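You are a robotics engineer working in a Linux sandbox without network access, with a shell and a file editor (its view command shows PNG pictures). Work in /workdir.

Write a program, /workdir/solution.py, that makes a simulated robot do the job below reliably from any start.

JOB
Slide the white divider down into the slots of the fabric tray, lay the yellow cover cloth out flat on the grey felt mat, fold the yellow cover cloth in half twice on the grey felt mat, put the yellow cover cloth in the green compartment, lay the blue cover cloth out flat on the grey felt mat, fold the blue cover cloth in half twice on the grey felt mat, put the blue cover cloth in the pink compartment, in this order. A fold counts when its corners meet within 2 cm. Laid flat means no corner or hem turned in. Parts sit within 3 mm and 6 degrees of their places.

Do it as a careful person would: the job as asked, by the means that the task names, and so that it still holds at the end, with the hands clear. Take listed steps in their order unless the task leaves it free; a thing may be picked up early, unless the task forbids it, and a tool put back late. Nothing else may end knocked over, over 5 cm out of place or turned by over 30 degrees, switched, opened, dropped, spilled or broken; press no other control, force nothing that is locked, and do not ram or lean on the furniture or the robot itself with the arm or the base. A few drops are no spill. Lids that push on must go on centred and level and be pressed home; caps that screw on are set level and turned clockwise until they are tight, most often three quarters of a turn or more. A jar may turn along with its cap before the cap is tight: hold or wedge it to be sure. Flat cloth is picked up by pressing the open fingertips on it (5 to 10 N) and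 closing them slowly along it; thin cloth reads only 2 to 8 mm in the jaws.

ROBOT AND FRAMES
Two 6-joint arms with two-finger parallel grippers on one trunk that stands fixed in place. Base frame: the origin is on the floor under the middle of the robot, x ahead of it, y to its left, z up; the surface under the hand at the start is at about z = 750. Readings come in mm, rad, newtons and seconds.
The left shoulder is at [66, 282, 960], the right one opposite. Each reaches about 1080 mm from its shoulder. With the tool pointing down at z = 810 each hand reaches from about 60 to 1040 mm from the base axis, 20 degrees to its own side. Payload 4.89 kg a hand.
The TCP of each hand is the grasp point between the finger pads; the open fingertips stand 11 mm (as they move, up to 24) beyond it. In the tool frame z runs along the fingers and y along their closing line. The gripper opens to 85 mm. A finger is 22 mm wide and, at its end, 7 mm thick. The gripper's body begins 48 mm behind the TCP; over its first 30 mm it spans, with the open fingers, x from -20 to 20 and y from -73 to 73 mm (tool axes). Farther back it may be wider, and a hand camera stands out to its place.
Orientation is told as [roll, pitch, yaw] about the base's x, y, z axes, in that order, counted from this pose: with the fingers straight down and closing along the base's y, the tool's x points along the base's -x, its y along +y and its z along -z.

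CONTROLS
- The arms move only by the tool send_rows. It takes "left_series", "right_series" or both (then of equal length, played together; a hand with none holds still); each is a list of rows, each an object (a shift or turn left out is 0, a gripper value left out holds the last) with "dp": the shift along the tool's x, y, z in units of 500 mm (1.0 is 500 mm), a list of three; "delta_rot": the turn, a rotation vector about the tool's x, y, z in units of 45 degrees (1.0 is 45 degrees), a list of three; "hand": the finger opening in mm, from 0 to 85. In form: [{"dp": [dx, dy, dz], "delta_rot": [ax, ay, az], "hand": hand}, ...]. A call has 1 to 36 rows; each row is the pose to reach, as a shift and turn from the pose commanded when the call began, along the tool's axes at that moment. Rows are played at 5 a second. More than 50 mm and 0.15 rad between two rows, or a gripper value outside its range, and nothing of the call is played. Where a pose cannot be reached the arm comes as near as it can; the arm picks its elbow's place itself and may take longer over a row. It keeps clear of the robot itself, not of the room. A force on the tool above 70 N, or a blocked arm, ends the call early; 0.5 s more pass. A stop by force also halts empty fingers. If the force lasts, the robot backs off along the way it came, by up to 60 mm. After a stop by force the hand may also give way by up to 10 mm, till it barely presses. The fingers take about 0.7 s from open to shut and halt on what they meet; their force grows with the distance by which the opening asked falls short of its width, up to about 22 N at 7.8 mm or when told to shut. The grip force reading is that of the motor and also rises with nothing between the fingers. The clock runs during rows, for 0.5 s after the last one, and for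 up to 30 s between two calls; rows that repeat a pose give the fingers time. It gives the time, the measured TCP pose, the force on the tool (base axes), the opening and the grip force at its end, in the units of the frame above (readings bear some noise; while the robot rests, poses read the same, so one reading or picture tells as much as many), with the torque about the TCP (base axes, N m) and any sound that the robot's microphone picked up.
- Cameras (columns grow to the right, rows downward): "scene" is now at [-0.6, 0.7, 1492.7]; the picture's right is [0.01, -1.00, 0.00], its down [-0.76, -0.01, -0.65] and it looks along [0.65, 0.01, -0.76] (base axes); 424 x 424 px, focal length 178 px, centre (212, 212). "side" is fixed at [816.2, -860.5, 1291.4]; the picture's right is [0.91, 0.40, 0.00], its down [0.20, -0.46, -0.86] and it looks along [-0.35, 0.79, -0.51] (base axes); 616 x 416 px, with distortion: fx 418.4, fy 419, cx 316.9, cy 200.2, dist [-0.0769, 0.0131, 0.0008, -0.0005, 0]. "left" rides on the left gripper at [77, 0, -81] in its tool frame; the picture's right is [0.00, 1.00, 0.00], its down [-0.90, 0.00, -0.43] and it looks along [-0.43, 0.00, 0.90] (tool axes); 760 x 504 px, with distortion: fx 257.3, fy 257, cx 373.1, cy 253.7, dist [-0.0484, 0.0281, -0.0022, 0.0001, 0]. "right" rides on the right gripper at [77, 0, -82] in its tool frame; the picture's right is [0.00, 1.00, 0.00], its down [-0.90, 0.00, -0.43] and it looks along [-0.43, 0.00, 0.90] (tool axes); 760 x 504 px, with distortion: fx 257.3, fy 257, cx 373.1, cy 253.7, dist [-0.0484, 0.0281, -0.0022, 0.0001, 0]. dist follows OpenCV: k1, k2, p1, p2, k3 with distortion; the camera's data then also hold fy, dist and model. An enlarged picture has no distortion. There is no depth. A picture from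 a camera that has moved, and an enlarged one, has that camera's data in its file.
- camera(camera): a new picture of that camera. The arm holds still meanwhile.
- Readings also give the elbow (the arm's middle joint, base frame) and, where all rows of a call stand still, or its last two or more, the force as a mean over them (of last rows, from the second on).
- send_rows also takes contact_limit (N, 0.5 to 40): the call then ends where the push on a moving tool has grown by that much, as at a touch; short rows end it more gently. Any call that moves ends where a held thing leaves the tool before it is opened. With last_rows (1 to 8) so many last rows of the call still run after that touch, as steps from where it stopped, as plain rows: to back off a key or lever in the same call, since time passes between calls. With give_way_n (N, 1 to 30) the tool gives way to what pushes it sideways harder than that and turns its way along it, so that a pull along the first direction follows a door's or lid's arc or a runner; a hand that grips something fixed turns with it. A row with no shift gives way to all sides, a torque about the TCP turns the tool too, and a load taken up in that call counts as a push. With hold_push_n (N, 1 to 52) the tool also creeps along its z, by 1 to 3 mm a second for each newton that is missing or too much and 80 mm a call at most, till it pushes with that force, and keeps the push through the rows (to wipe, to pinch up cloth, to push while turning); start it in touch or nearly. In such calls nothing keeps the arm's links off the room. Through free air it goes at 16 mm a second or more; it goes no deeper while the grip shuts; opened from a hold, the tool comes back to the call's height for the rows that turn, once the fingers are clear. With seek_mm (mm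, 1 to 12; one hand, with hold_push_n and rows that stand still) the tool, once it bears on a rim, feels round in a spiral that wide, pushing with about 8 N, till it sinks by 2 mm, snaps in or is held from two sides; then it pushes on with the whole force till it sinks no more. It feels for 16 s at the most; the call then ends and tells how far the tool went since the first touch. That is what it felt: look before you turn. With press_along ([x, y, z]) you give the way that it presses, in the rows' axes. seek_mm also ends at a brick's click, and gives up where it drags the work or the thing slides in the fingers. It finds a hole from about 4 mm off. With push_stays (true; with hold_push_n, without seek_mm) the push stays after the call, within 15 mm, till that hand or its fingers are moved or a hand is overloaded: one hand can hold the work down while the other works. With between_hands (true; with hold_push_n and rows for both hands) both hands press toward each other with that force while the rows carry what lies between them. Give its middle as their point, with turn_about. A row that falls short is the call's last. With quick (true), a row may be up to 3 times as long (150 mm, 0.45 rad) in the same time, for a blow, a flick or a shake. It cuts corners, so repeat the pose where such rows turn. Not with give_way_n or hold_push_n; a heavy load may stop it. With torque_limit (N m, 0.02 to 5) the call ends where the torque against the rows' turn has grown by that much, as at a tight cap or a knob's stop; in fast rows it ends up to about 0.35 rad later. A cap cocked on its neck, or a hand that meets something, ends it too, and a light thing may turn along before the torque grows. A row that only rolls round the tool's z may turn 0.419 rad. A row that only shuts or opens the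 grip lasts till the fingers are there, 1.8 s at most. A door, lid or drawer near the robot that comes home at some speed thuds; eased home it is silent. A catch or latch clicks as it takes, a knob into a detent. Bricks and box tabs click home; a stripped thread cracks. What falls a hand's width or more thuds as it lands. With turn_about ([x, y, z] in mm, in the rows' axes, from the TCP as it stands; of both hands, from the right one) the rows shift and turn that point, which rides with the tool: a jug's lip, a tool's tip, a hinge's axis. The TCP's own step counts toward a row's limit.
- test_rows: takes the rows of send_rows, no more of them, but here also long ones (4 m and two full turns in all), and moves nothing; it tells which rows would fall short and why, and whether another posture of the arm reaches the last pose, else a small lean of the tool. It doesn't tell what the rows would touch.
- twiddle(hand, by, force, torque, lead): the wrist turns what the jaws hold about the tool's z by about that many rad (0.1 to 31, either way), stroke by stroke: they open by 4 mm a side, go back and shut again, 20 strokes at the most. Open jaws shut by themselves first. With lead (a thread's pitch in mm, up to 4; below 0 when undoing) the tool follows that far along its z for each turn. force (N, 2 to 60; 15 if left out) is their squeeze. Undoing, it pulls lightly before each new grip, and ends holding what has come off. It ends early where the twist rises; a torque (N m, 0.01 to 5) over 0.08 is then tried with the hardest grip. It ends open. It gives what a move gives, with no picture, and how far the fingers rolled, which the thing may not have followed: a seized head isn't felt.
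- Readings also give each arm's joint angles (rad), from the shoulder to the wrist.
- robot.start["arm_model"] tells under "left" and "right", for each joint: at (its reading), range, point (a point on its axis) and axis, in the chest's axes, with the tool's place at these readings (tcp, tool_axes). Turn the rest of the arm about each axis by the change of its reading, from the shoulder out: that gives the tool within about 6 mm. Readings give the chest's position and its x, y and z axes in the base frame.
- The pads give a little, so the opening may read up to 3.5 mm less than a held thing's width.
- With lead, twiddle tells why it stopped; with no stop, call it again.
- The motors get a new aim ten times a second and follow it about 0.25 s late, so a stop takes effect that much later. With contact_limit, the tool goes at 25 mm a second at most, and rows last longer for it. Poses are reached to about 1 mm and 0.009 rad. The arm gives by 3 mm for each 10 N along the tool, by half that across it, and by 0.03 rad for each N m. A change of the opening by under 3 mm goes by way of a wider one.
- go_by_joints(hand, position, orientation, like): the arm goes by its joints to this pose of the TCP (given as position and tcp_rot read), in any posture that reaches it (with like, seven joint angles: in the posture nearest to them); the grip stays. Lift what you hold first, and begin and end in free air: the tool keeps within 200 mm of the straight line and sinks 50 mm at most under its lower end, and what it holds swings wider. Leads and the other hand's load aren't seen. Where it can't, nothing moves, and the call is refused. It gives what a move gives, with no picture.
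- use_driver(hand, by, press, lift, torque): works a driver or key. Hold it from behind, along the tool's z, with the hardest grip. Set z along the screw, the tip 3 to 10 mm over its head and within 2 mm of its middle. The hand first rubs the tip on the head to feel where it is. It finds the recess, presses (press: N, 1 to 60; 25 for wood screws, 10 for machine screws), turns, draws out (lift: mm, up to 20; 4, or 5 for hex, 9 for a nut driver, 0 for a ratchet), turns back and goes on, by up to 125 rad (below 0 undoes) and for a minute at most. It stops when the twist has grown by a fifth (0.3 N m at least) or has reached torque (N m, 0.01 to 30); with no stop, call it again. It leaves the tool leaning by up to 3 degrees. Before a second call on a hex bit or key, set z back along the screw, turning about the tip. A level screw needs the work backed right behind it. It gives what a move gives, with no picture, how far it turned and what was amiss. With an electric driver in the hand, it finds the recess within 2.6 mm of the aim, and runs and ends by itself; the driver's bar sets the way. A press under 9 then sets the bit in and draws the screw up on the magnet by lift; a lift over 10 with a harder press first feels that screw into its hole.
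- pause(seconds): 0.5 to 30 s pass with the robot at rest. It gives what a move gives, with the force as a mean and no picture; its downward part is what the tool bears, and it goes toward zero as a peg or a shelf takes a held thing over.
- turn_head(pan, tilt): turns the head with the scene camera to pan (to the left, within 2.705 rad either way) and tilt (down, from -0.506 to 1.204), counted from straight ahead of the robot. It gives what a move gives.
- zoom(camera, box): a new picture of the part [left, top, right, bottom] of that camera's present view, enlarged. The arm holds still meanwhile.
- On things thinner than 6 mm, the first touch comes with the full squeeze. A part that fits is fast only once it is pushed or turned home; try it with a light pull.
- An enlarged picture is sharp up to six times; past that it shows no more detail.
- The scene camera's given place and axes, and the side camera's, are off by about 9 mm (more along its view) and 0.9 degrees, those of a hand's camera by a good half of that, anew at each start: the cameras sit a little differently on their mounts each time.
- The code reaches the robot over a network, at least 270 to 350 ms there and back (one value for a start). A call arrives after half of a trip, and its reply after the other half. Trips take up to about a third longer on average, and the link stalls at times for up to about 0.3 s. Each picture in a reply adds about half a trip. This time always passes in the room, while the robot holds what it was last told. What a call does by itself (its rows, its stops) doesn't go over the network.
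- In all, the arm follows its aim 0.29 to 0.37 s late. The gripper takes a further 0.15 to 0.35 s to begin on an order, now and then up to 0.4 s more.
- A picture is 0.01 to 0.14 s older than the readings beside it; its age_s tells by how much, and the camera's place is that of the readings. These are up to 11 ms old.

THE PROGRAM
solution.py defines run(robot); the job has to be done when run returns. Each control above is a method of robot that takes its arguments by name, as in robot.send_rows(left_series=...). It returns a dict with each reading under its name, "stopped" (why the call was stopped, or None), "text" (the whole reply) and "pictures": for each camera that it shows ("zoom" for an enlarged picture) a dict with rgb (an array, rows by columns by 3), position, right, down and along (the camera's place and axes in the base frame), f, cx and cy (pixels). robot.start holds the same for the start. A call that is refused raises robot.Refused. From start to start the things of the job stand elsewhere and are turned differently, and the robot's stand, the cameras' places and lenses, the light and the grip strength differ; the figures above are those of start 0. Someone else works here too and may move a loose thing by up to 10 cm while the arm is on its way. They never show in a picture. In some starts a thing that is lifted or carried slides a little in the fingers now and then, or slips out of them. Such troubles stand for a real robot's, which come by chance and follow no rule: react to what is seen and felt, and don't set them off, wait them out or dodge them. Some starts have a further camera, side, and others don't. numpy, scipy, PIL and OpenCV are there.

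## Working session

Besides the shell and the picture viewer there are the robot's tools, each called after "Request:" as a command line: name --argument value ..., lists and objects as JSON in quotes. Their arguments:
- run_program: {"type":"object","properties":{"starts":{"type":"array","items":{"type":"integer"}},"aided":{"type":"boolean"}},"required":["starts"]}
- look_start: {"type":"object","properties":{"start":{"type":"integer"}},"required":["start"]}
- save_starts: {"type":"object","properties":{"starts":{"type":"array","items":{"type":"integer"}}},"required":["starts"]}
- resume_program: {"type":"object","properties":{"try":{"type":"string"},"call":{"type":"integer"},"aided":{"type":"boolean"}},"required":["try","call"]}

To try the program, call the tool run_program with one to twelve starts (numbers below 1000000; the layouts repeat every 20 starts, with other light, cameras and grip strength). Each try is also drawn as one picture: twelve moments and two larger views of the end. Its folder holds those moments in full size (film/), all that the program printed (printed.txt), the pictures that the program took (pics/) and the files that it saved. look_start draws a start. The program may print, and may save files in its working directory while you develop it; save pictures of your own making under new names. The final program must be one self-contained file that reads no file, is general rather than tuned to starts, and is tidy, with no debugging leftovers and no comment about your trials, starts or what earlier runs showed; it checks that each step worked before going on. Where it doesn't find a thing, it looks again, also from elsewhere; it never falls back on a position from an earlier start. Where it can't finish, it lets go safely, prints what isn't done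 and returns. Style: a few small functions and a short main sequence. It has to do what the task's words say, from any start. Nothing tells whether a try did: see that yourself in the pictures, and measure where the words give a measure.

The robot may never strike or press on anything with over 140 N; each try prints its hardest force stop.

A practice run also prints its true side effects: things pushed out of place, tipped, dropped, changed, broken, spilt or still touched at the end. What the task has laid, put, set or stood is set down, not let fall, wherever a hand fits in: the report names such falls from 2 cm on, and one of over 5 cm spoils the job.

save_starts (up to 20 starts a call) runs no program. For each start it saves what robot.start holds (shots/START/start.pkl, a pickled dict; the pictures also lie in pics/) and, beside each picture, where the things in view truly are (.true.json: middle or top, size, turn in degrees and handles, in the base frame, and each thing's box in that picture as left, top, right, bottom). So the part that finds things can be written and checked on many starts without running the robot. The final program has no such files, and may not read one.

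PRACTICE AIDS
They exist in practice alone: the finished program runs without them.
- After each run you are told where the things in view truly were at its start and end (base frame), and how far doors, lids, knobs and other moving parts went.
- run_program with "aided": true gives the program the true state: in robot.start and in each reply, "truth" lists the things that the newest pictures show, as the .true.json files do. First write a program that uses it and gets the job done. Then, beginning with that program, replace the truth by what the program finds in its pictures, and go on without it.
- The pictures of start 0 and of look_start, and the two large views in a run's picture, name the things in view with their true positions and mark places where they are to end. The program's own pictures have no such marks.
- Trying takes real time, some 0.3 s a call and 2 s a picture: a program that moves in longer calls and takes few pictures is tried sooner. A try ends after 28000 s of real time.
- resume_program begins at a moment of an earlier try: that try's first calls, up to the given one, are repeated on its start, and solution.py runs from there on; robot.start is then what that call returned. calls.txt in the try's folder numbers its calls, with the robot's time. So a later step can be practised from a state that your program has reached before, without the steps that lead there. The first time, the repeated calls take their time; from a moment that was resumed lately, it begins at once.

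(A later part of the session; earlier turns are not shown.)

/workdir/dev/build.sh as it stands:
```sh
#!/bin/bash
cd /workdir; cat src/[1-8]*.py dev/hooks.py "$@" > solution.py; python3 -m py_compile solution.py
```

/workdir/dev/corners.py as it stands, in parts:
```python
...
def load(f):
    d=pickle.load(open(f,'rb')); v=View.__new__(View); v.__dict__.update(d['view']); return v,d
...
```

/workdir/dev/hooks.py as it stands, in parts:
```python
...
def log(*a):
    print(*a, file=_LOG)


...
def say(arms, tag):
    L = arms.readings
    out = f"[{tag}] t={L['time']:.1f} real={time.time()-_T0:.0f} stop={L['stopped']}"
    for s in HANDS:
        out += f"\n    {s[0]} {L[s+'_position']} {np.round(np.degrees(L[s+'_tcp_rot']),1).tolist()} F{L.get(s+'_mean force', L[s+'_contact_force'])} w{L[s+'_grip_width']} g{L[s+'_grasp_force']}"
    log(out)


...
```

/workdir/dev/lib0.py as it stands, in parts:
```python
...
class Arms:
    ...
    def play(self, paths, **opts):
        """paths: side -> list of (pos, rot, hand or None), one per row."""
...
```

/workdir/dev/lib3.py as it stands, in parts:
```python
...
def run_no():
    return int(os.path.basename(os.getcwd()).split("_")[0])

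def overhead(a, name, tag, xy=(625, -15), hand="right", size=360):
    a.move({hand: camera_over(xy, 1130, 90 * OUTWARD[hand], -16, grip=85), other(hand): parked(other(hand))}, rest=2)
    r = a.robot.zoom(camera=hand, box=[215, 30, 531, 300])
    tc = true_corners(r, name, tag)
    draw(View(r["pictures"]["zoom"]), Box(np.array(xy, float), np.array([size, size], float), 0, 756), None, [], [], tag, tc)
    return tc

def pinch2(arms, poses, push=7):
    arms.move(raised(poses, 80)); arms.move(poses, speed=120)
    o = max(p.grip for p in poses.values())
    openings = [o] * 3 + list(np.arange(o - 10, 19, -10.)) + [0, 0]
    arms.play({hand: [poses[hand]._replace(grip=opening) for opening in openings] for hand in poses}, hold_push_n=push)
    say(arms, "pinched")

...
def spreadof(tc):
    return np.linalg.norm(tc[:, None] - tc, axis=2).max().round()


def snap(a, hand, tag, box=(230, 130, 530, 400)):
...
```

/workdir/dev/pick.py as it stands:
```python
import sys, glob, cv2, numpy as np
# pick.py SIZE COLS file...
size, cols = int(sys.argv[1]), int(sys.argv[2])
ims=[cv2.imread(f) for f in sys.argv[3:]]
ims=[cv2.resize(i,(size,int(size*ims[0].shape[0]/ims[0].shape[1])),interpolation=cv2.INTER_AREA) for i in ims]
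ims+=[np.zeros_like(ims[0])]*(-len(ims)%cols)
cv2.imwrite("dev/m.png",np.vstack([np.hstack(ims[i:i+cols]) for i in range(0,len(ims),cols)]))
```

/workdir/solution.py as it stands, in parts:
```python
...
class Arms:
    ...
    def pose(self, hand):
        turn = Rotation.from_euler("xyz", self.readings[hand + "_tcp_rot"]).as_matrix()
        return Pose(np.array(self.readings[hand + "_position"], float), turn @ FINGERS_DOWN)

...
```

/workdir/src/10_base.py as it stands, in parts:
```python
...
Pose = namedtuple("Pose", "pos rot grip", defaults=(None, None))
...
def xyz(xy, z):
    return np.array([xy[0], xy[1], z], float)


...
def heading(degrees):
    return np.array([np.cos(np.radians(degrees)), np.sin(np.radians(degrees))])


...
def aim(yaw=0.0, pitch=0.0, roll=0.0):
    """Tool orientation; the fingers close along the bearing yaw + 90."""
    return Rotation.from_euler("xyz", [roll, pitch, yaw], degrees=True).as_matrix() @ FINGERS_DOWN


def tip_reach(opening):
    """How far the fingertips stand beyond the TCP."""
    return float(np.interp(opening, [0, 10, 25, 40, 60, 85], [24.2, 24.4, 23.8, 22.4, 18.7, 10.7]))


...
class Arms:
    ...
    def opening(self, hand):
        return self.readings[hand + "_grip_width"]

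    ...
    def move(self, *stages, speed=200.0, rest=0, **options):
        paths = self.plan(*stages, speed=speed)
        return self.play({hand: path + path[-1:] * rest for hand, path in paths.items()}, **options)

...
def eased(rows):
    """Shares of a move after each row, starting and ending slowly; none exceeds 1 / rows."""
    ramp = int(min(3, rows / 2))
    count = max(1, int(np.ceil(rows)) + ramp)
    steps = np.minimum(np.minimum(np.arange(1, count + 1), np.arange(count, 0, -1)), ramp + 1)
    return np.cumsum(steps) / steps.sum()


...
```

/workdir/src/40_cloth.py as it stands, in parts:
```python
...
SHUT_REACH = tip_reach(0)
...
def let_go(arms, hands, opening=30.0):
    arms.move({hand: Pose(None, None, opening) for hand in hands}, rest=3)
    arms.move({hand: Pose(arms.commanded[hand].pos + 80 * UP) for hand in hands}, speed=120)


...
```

View /workdir/dev/m.png

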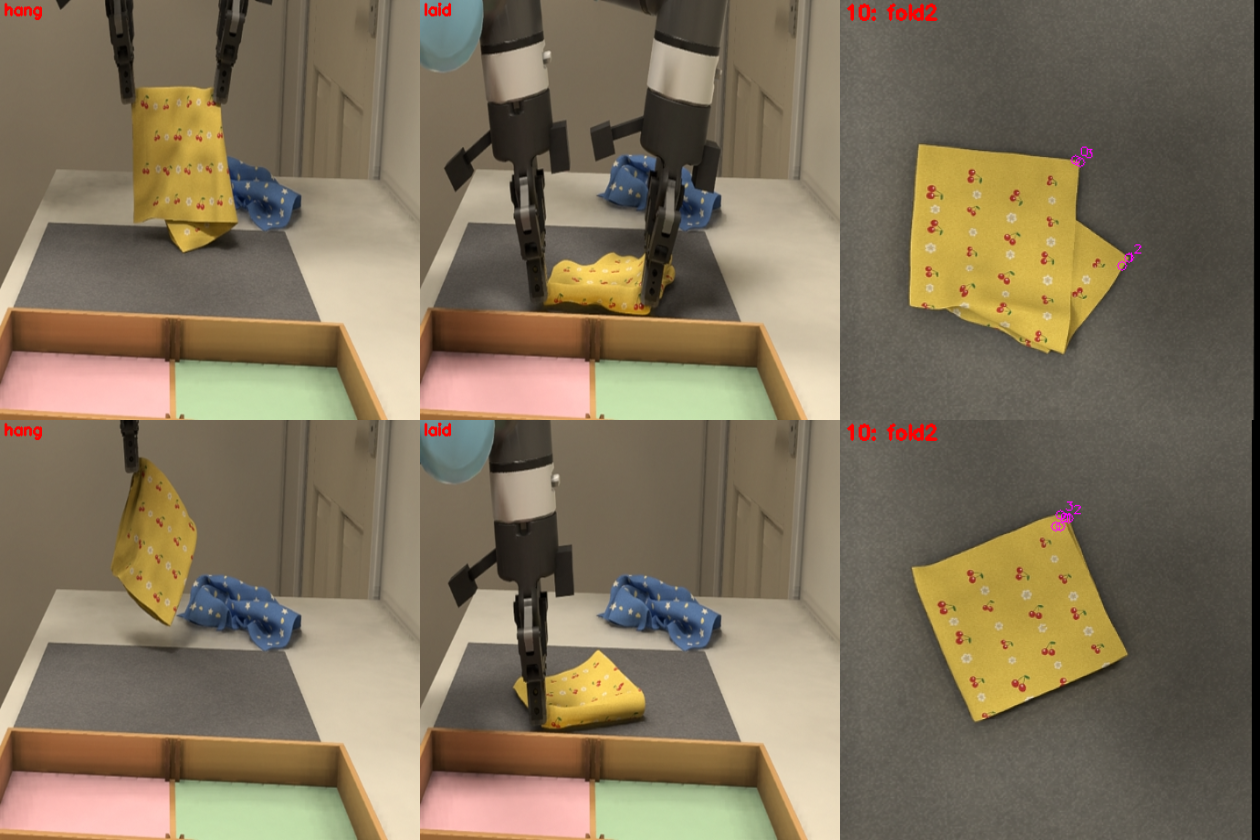

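```bash
cd /workdir && tail -2 runs/030_start10/calls.txt; cat > dev/e8.py <<'EOF'
@guarded
def run(robot):
    a = Arms(robot)
    h = "right"
    depth, o, bulge, endd = VARIANTS[(run_no() - BASE) % len(VARIANTS)]
    inward = heading(-24)
    xy = np.array([526., 0]) + depth * inward
    p = Pose(xyz(xy, 762 + tip_reach(o) + 2), aim(-24), o)
    pinch2(a, {h: p}, 8)
    a.move({h: Pose(xyz(xy + 10 * inward, 754 + SHUT_REACH + 30), p.rot, 0)}, speed=100, rest=1)
    snap(a, h, f"w{a.opening(h)}")
    a.move({h: Pose(xyz(xy + 130 * inward, 754 + SHUT_REACH + 170), p.rot, 0)}, {h: Pose(xyz(xy + 130 * inward, 754 + SHUT_REACH + 250))}, speed=100)
    c = np.array([723., -315]); way = heading(135); rot = aim(-45)
    L = 196 - depth
    def at(s, z):
        return Pose(xyz(c + s * way, 757 + SHUT_REACH + z), rot, 0)
    a.move({h: at(-100, 250)}, speed=120, rest=4)
    snap(a, "side", "hang", (290, 130, 510, 350))
    a.move({h: at(-100, L + 8)}, speed=100, rest=2)
    path = []
    for t in eased(16):
        path.append(at(-100 + t * (100 + endd), 14 + (L - 6) * ((1 - t) + bulge * t * (1 - t))))
    a.play({h: path + path[-1:]})
    say(a, "laid")
    snap(a, "side", "laid", (290, 160, 510, 380))
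    let_go(a, [h], 24)
    tc = overhead(a, "yellow", "stowed", xy=(723, -315), size=240)
    log("SPREAD", spreadof(tc))

BASE = 31
VARIANTS = [(24, 64, 0.4, 76)]
EOF
dev/build.sh dev/lib3.py dev/e8.py
```

```text
96 294.2 s send_rows
97 294.6 s zoom
```

Request:
resume_program --try "030_start10" --call 97 --aided true

```text
start 10: the program ran to its end; ended at 334 s after 15 calls; force stops 0; side effects: none; picture: runs/031_start10/film.png
truly, at the start (base frame, mm): white divider middle [629.0, -497.0, 779.0], turned 21.0 degrees; yellow cover cloth middle [556.0, 307.0, 767.0], its own corners [[517.0, 301.0, 752.0], [540.0, 397.0, 751.0], [505.0, 247.0, 774.0], [600.0, 181.0, 751.0]], 27% lying open; grey felt mat top [625.0, -15.0, 754.0], turned -90.0 degrees; green compartment top [723.0, -315.0, 757.0], turned -90.0 degrees; blue cover cloth middle [750.0, 308.0, 766.0], its own corners [[645.0, 335.0, 751.0], [712.0, 268.0, 751.0], [785.0, 182.0, 751.0], [804.0, 389.0, 751.0]], 35% lying open; pink compartment top [544.0, -315.0, 757.0], turned -90.0 degrees; fabric tray middle [633.0, -315.0, 770.0], turned -90.0 degrees; slotted stand middle [629.0, -497.0, 760.0], turned -69.0 degrees; light switch rocker middle [1036.0, 200.0, 1143.0], turned to 7.0 degrees (shut -7.0, open 7.0)
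truly, at the end (base frame, mm): white divider middle [629.0, -497.0, 779.0], turned 21.0 degrees; yellow cover cloth middle [718.0, -305.0, 769.0], its own corners [[656.0, -256.0, 769.0], [660.0, -252.0, 769.0], [656.0, -243.0, 784.0], [650.0, -241.0, 778.0]], 23% lying open; grey felt mat top [625.0, -15.0, 754.0], turned -90.0 degrees; green compartment top [723.0, -315.0, 757.0], turned -90.0 degrees; blue cover cloth middle [750.0, 308.0, 766.0], its own corners [[645.0, 335.0, 751.0], [712.0, 268.0, 751.0], [785.0, 182.0, 751.0], [804.0, 389.0, 751.0]], 35% lying open; pink compartment top [544.0, -315.0, 757.0], turned -90.0 degrees; fabric tray middle [633.0, -315.0, 770.0], turned -90.0 degrees; slotted stand middle [629.0, -497.0, 760.0], turned -69.0 degrees
truly, parts that move: light switch rocker turns from -7 (shut) to 7 (open) degrees: 7 at the start, 7 to 7 on the way, 7 at the end
```

```bash
cd /workdir; for d in runs/031_start10; do grep -v "^    l" $d/log.txt | cut -c1-200; done; python3 dev/pick.py 390 4 runs/031_start10/v0*.png
```

```text
[pinched] t=305.7 real=88 stop=None
    r [548.3, -10.6, 779.5] [0.2, -0.2, -23.8] F[-0.64, -1.12, 7.94] w6.5 g19.0
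[laid] t=325.9 real=159 stop=None
    r [667.7, -260.4, 795.7] [0.1, 0.1, -44.9] F[1.2, -0.4, 0.5] w6.5 g18.3
   TRUTH stowed yellow [[656, -256, 769], [660, -252, 769], [656, -243, 784], [650, -241, 778]] 0.23 top 794.0 sides [6, 18, 9, 18]
SPREAD 20.0
```

View /workdir/dev/m.png

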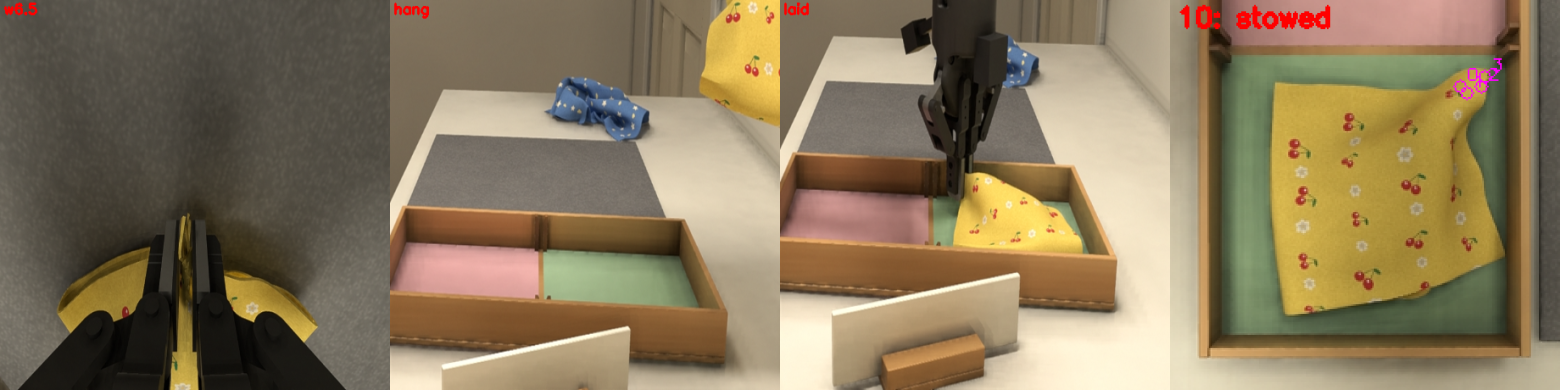

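```bash
cd /workdir && cat dev/t_cal.py | head -40; sed -n '/^@guarded/,$p' runs/006_start2/solution.py | head -70; python3 - <<'EOF'
import pickle, cv2, numpy as np
d=pickle.load(open('/workdir/runs/006_start2/data.pkl','rb'))
print(type(d), list(d)); print({k:type(v) for k,v in d['tray'].items()} if isinstance(d['tray'],dict) else type(d['tray']))
EOF
```

```text
exec(open('src/10_base.py').read()); exec(open('src/20_vision.py').read())
TABLE=Box(np.array([650.,0]),np.array([800.,1400]),0,750); MAT_SIZE=np.array([380.,380])
import pickle,time
np.set_printoptions(linewidth=200,suppress=True,precision=2)
for i in range(20):
    s=pickle.load(open(f'shots/{i}/start.pkl','rb'))
    (i,find_mat(View(s['pictures']['scene'])))
for k in (2,4,8,11,14,16):
    d=pickle.load(open(f'runs/006_start{k}/data.pkl','rb'))
    s=pickle.load(open(f'shots/{k}/start.pkl','rb')); mat=find_mat(View(s['pictures']['scene']))
    for h in HANDS:
      for sel in ([0,1,2,3,4],[0,1,2,3]):
        t=time.time()
        m,b,n=fit_mount([d[f'{h}{i}']['pic'] for i in sel],mat)
        print(k,h,len(sel),m[:3],np.degrees(m[3:]),b.centre,b.size,"%.2f %.2f"%(b.yaw,b.z),n,"%.1fs"%(time.time()-t))
<class 'dict'> ['left0', 'left1', 'left2', 'left3', 'left4', 'right0', 'right1', 'right2', 'right3', 'right4', 'trayhigh', 'tray', 'trayz', 'slot', 'div', 'divz', 'divnear', 'held', 'over', 'overleft', 'over2', 'in', 'out']
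{'pic': <class 'dict'>, 'truth': <class 'list'>, 'pose': <class 'tuple'>}
```

```bash
cd /workdir && tail -62 runs/006_start2/solution.py | cut -c1-190; python3 - <<'EOF'
import pickle, cv2, numpy as np
ims=[]
for k,names in ((2,['trayhigh','trayz','slot','divz']),(8,['divnear','held','over','out'])):
    d=pickle.load(open(f'/workdir/runs/006_start{k}/data.pkl','rb'))
    for n in names:
        im=np.ascontiguousarray(np.asarray(d[n]['pic']['rgb'])[...,::-1]); print(n,im.shape,np.round(d[n]['pic']['position']),d[n]['pic']['f'])
        s=520/im.shape[1]; im=cv2.resize(im,None,fx=s,fy=s); c=np.zeros((400,520,3),np.uint8); c[:min(400,im.shape[0])]=im[:400]
        cv2.putText(c,n,(4,16),0,0.6,(0,0,255),2); ims.append(c)
ims.append(np.zeros_like(c))
cv2.imwrite('/workdir/dev/m.png',np.vstack([np.hstack(ims[i:i+3]) for i in (0,3,6)]))
EOF
```

```text
    return int(os.getcwd().rsplit("start", 1)[1].split("_")[0])


def say(arms, tag):
    L = arms.readings
    out = f"[{tag}] t={L['time']:.1f} real={time.time()-_T0:.0f} stop={L['stopped']}"
    for s in HANDS:
        out += f"\n    {s[0]} {L[s+'_position']} {np.round(np.degrees(L[s+'_tcp_rot']),1).tolist()} F{L.get(s+'_mean force', L[s+'_contact_force'])} w{L[s+'_grip_width']} g{L[s+'_grasp_force
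    log(out)


def truth(reply, name):
    for t in reply.get("truth") or []:
        if t["name"].startswith(name):
            return t


def true_corners(reply, name, tag=""):
    t = truth(reply, name)
    if t:
        c = np.array(t["own_corners"])
        log("   TRUTH", tag, name, c.astype(int).tolist(), t["lies_open"], "top", t["top_z"],
            "sides", np.round(np.linalg.norm(c - np.roll(c, -1, 0), axis=1)).astype(int).tolist())
        return c

def run(robot):
    a = Arms(robot)
    data = {}
    def snap(key, hand, box=None):
        r = robot.camera(camera=hand) if box is None else robot.zoom(camera=hand, box=box)
        p = r["pictures"][hand if box is None else "zoom"]
        data[key] = dict(pic=p, truth=r.get("truth"), pose=tuple(a.pose(hand)[:2]))
    c = np.array([625., -15])
    park = {h: Pose(np.array([600., OUTWARD[h] * 330, 1020]), aim(), 0) for h in HANDS}
    a.move(park)
    for h in HANDS:
        s = OUTWARD[h]
        for i, (yaw, tilt, z) in enumerate([(0, 0, 1120), (-80 * s, -20, 1040), (-80 * s, 15, 1060), (0, -25, 1020), (70 * s, 0, 1050)]):
            a.move({h: camera_over(c + heading(yaw) * (np.tan(np.radians(tilt)) * (z - 754) + 30), z, yaw, tilt)})
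            say(a, f"{h}{i}")
            snap(f"{h}{i}", h)
        a.move({h: park[h]})
    h = "right"
    a.move({h: camera_over((633, -350), 1100, 0, 0)}); snap("trayhigh", h)
    a.move({h: camera_over((633, -315), 960, 0, 0, 85)}); snap("tray", h); snap("trayz", h, [230, 160, 520, 350]); snap("slot", h, [470, 225, 550, 280])
    d = truth(robot.start, "white divider")
    a.move({h: camera_over(d["centre"], 990, d["yaw"], 0, 85)}); snap("div", h); snap("divz", h, [230, 130, 520, 380])
    p = Pose(xyz(d["centre"], 860), aim(d["yaw"]), 40)
    a.move({h: p}); say(a, "above"); snap("divnear", h)
    for i in range(4):
        a.commanded[h] = a.pose(h); a.move({h: p}); say(a, "corr")
    a.move_exactly(h, Pose(xyz(d["centre"], 806), aim(d["yaw"]))); say(a, "down")
    a.move({h: Pose(None, None, 0)}, rest=3); say(a, "grip")
    a.move({h: Pose(xyz(d["centre"], 860), None)}, speed=100); say(a, "lift"); snap("held", h)
    a.move({h: Pose(np.array([633., -315, 860]), aim(90))}, speed=150); say(a, "over"); snap("over", h)
    a.move({"left": camera_over((633, -100), 1000, -90, -30, 85)}); snap("overleft", "left")
    a.move_exactly(h, Pose(np.array([633., -315, 846]), aim(90))); say(a, "over"); snap("over2", h)
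    a.move({h: Pose(np.array([633., -315, 802]))}, speed=25, contact_limit=8); say(a, "in"); snap("in", h)
    a.move({h: Pose(None, None, 30)}, rest=3)
    a.move({h: Pose(np.array([633., -315, 900]))}); say(a, "out"); snap("out", h)
    log(truth(data["out"], "white"), truth(data["out"], "fabric"))
    pickle.dump(data, open("data.pkl", "wb"))
trayhigh (504, 760, 3) [ 633. -350. 1098.] 257.3
trayz (505, 760, 3) [ 632. -317.  957.] 661.9
slot (505, 760, 3) [ 632. -317.  957.] 2317.9
divz (505, 760, 3) [ 614. -476.  988.] 508.9
divnear (504, 760, 3) [ 667. -445.  940.] 257.3
held (504, 760, 3) [ 668. -445.  942.] 257.3
over (504, 760, 3) [ 632. -393.  942.] 257.3
out (504, 760, 3) [ 632. -392.  981.] 257.3
```

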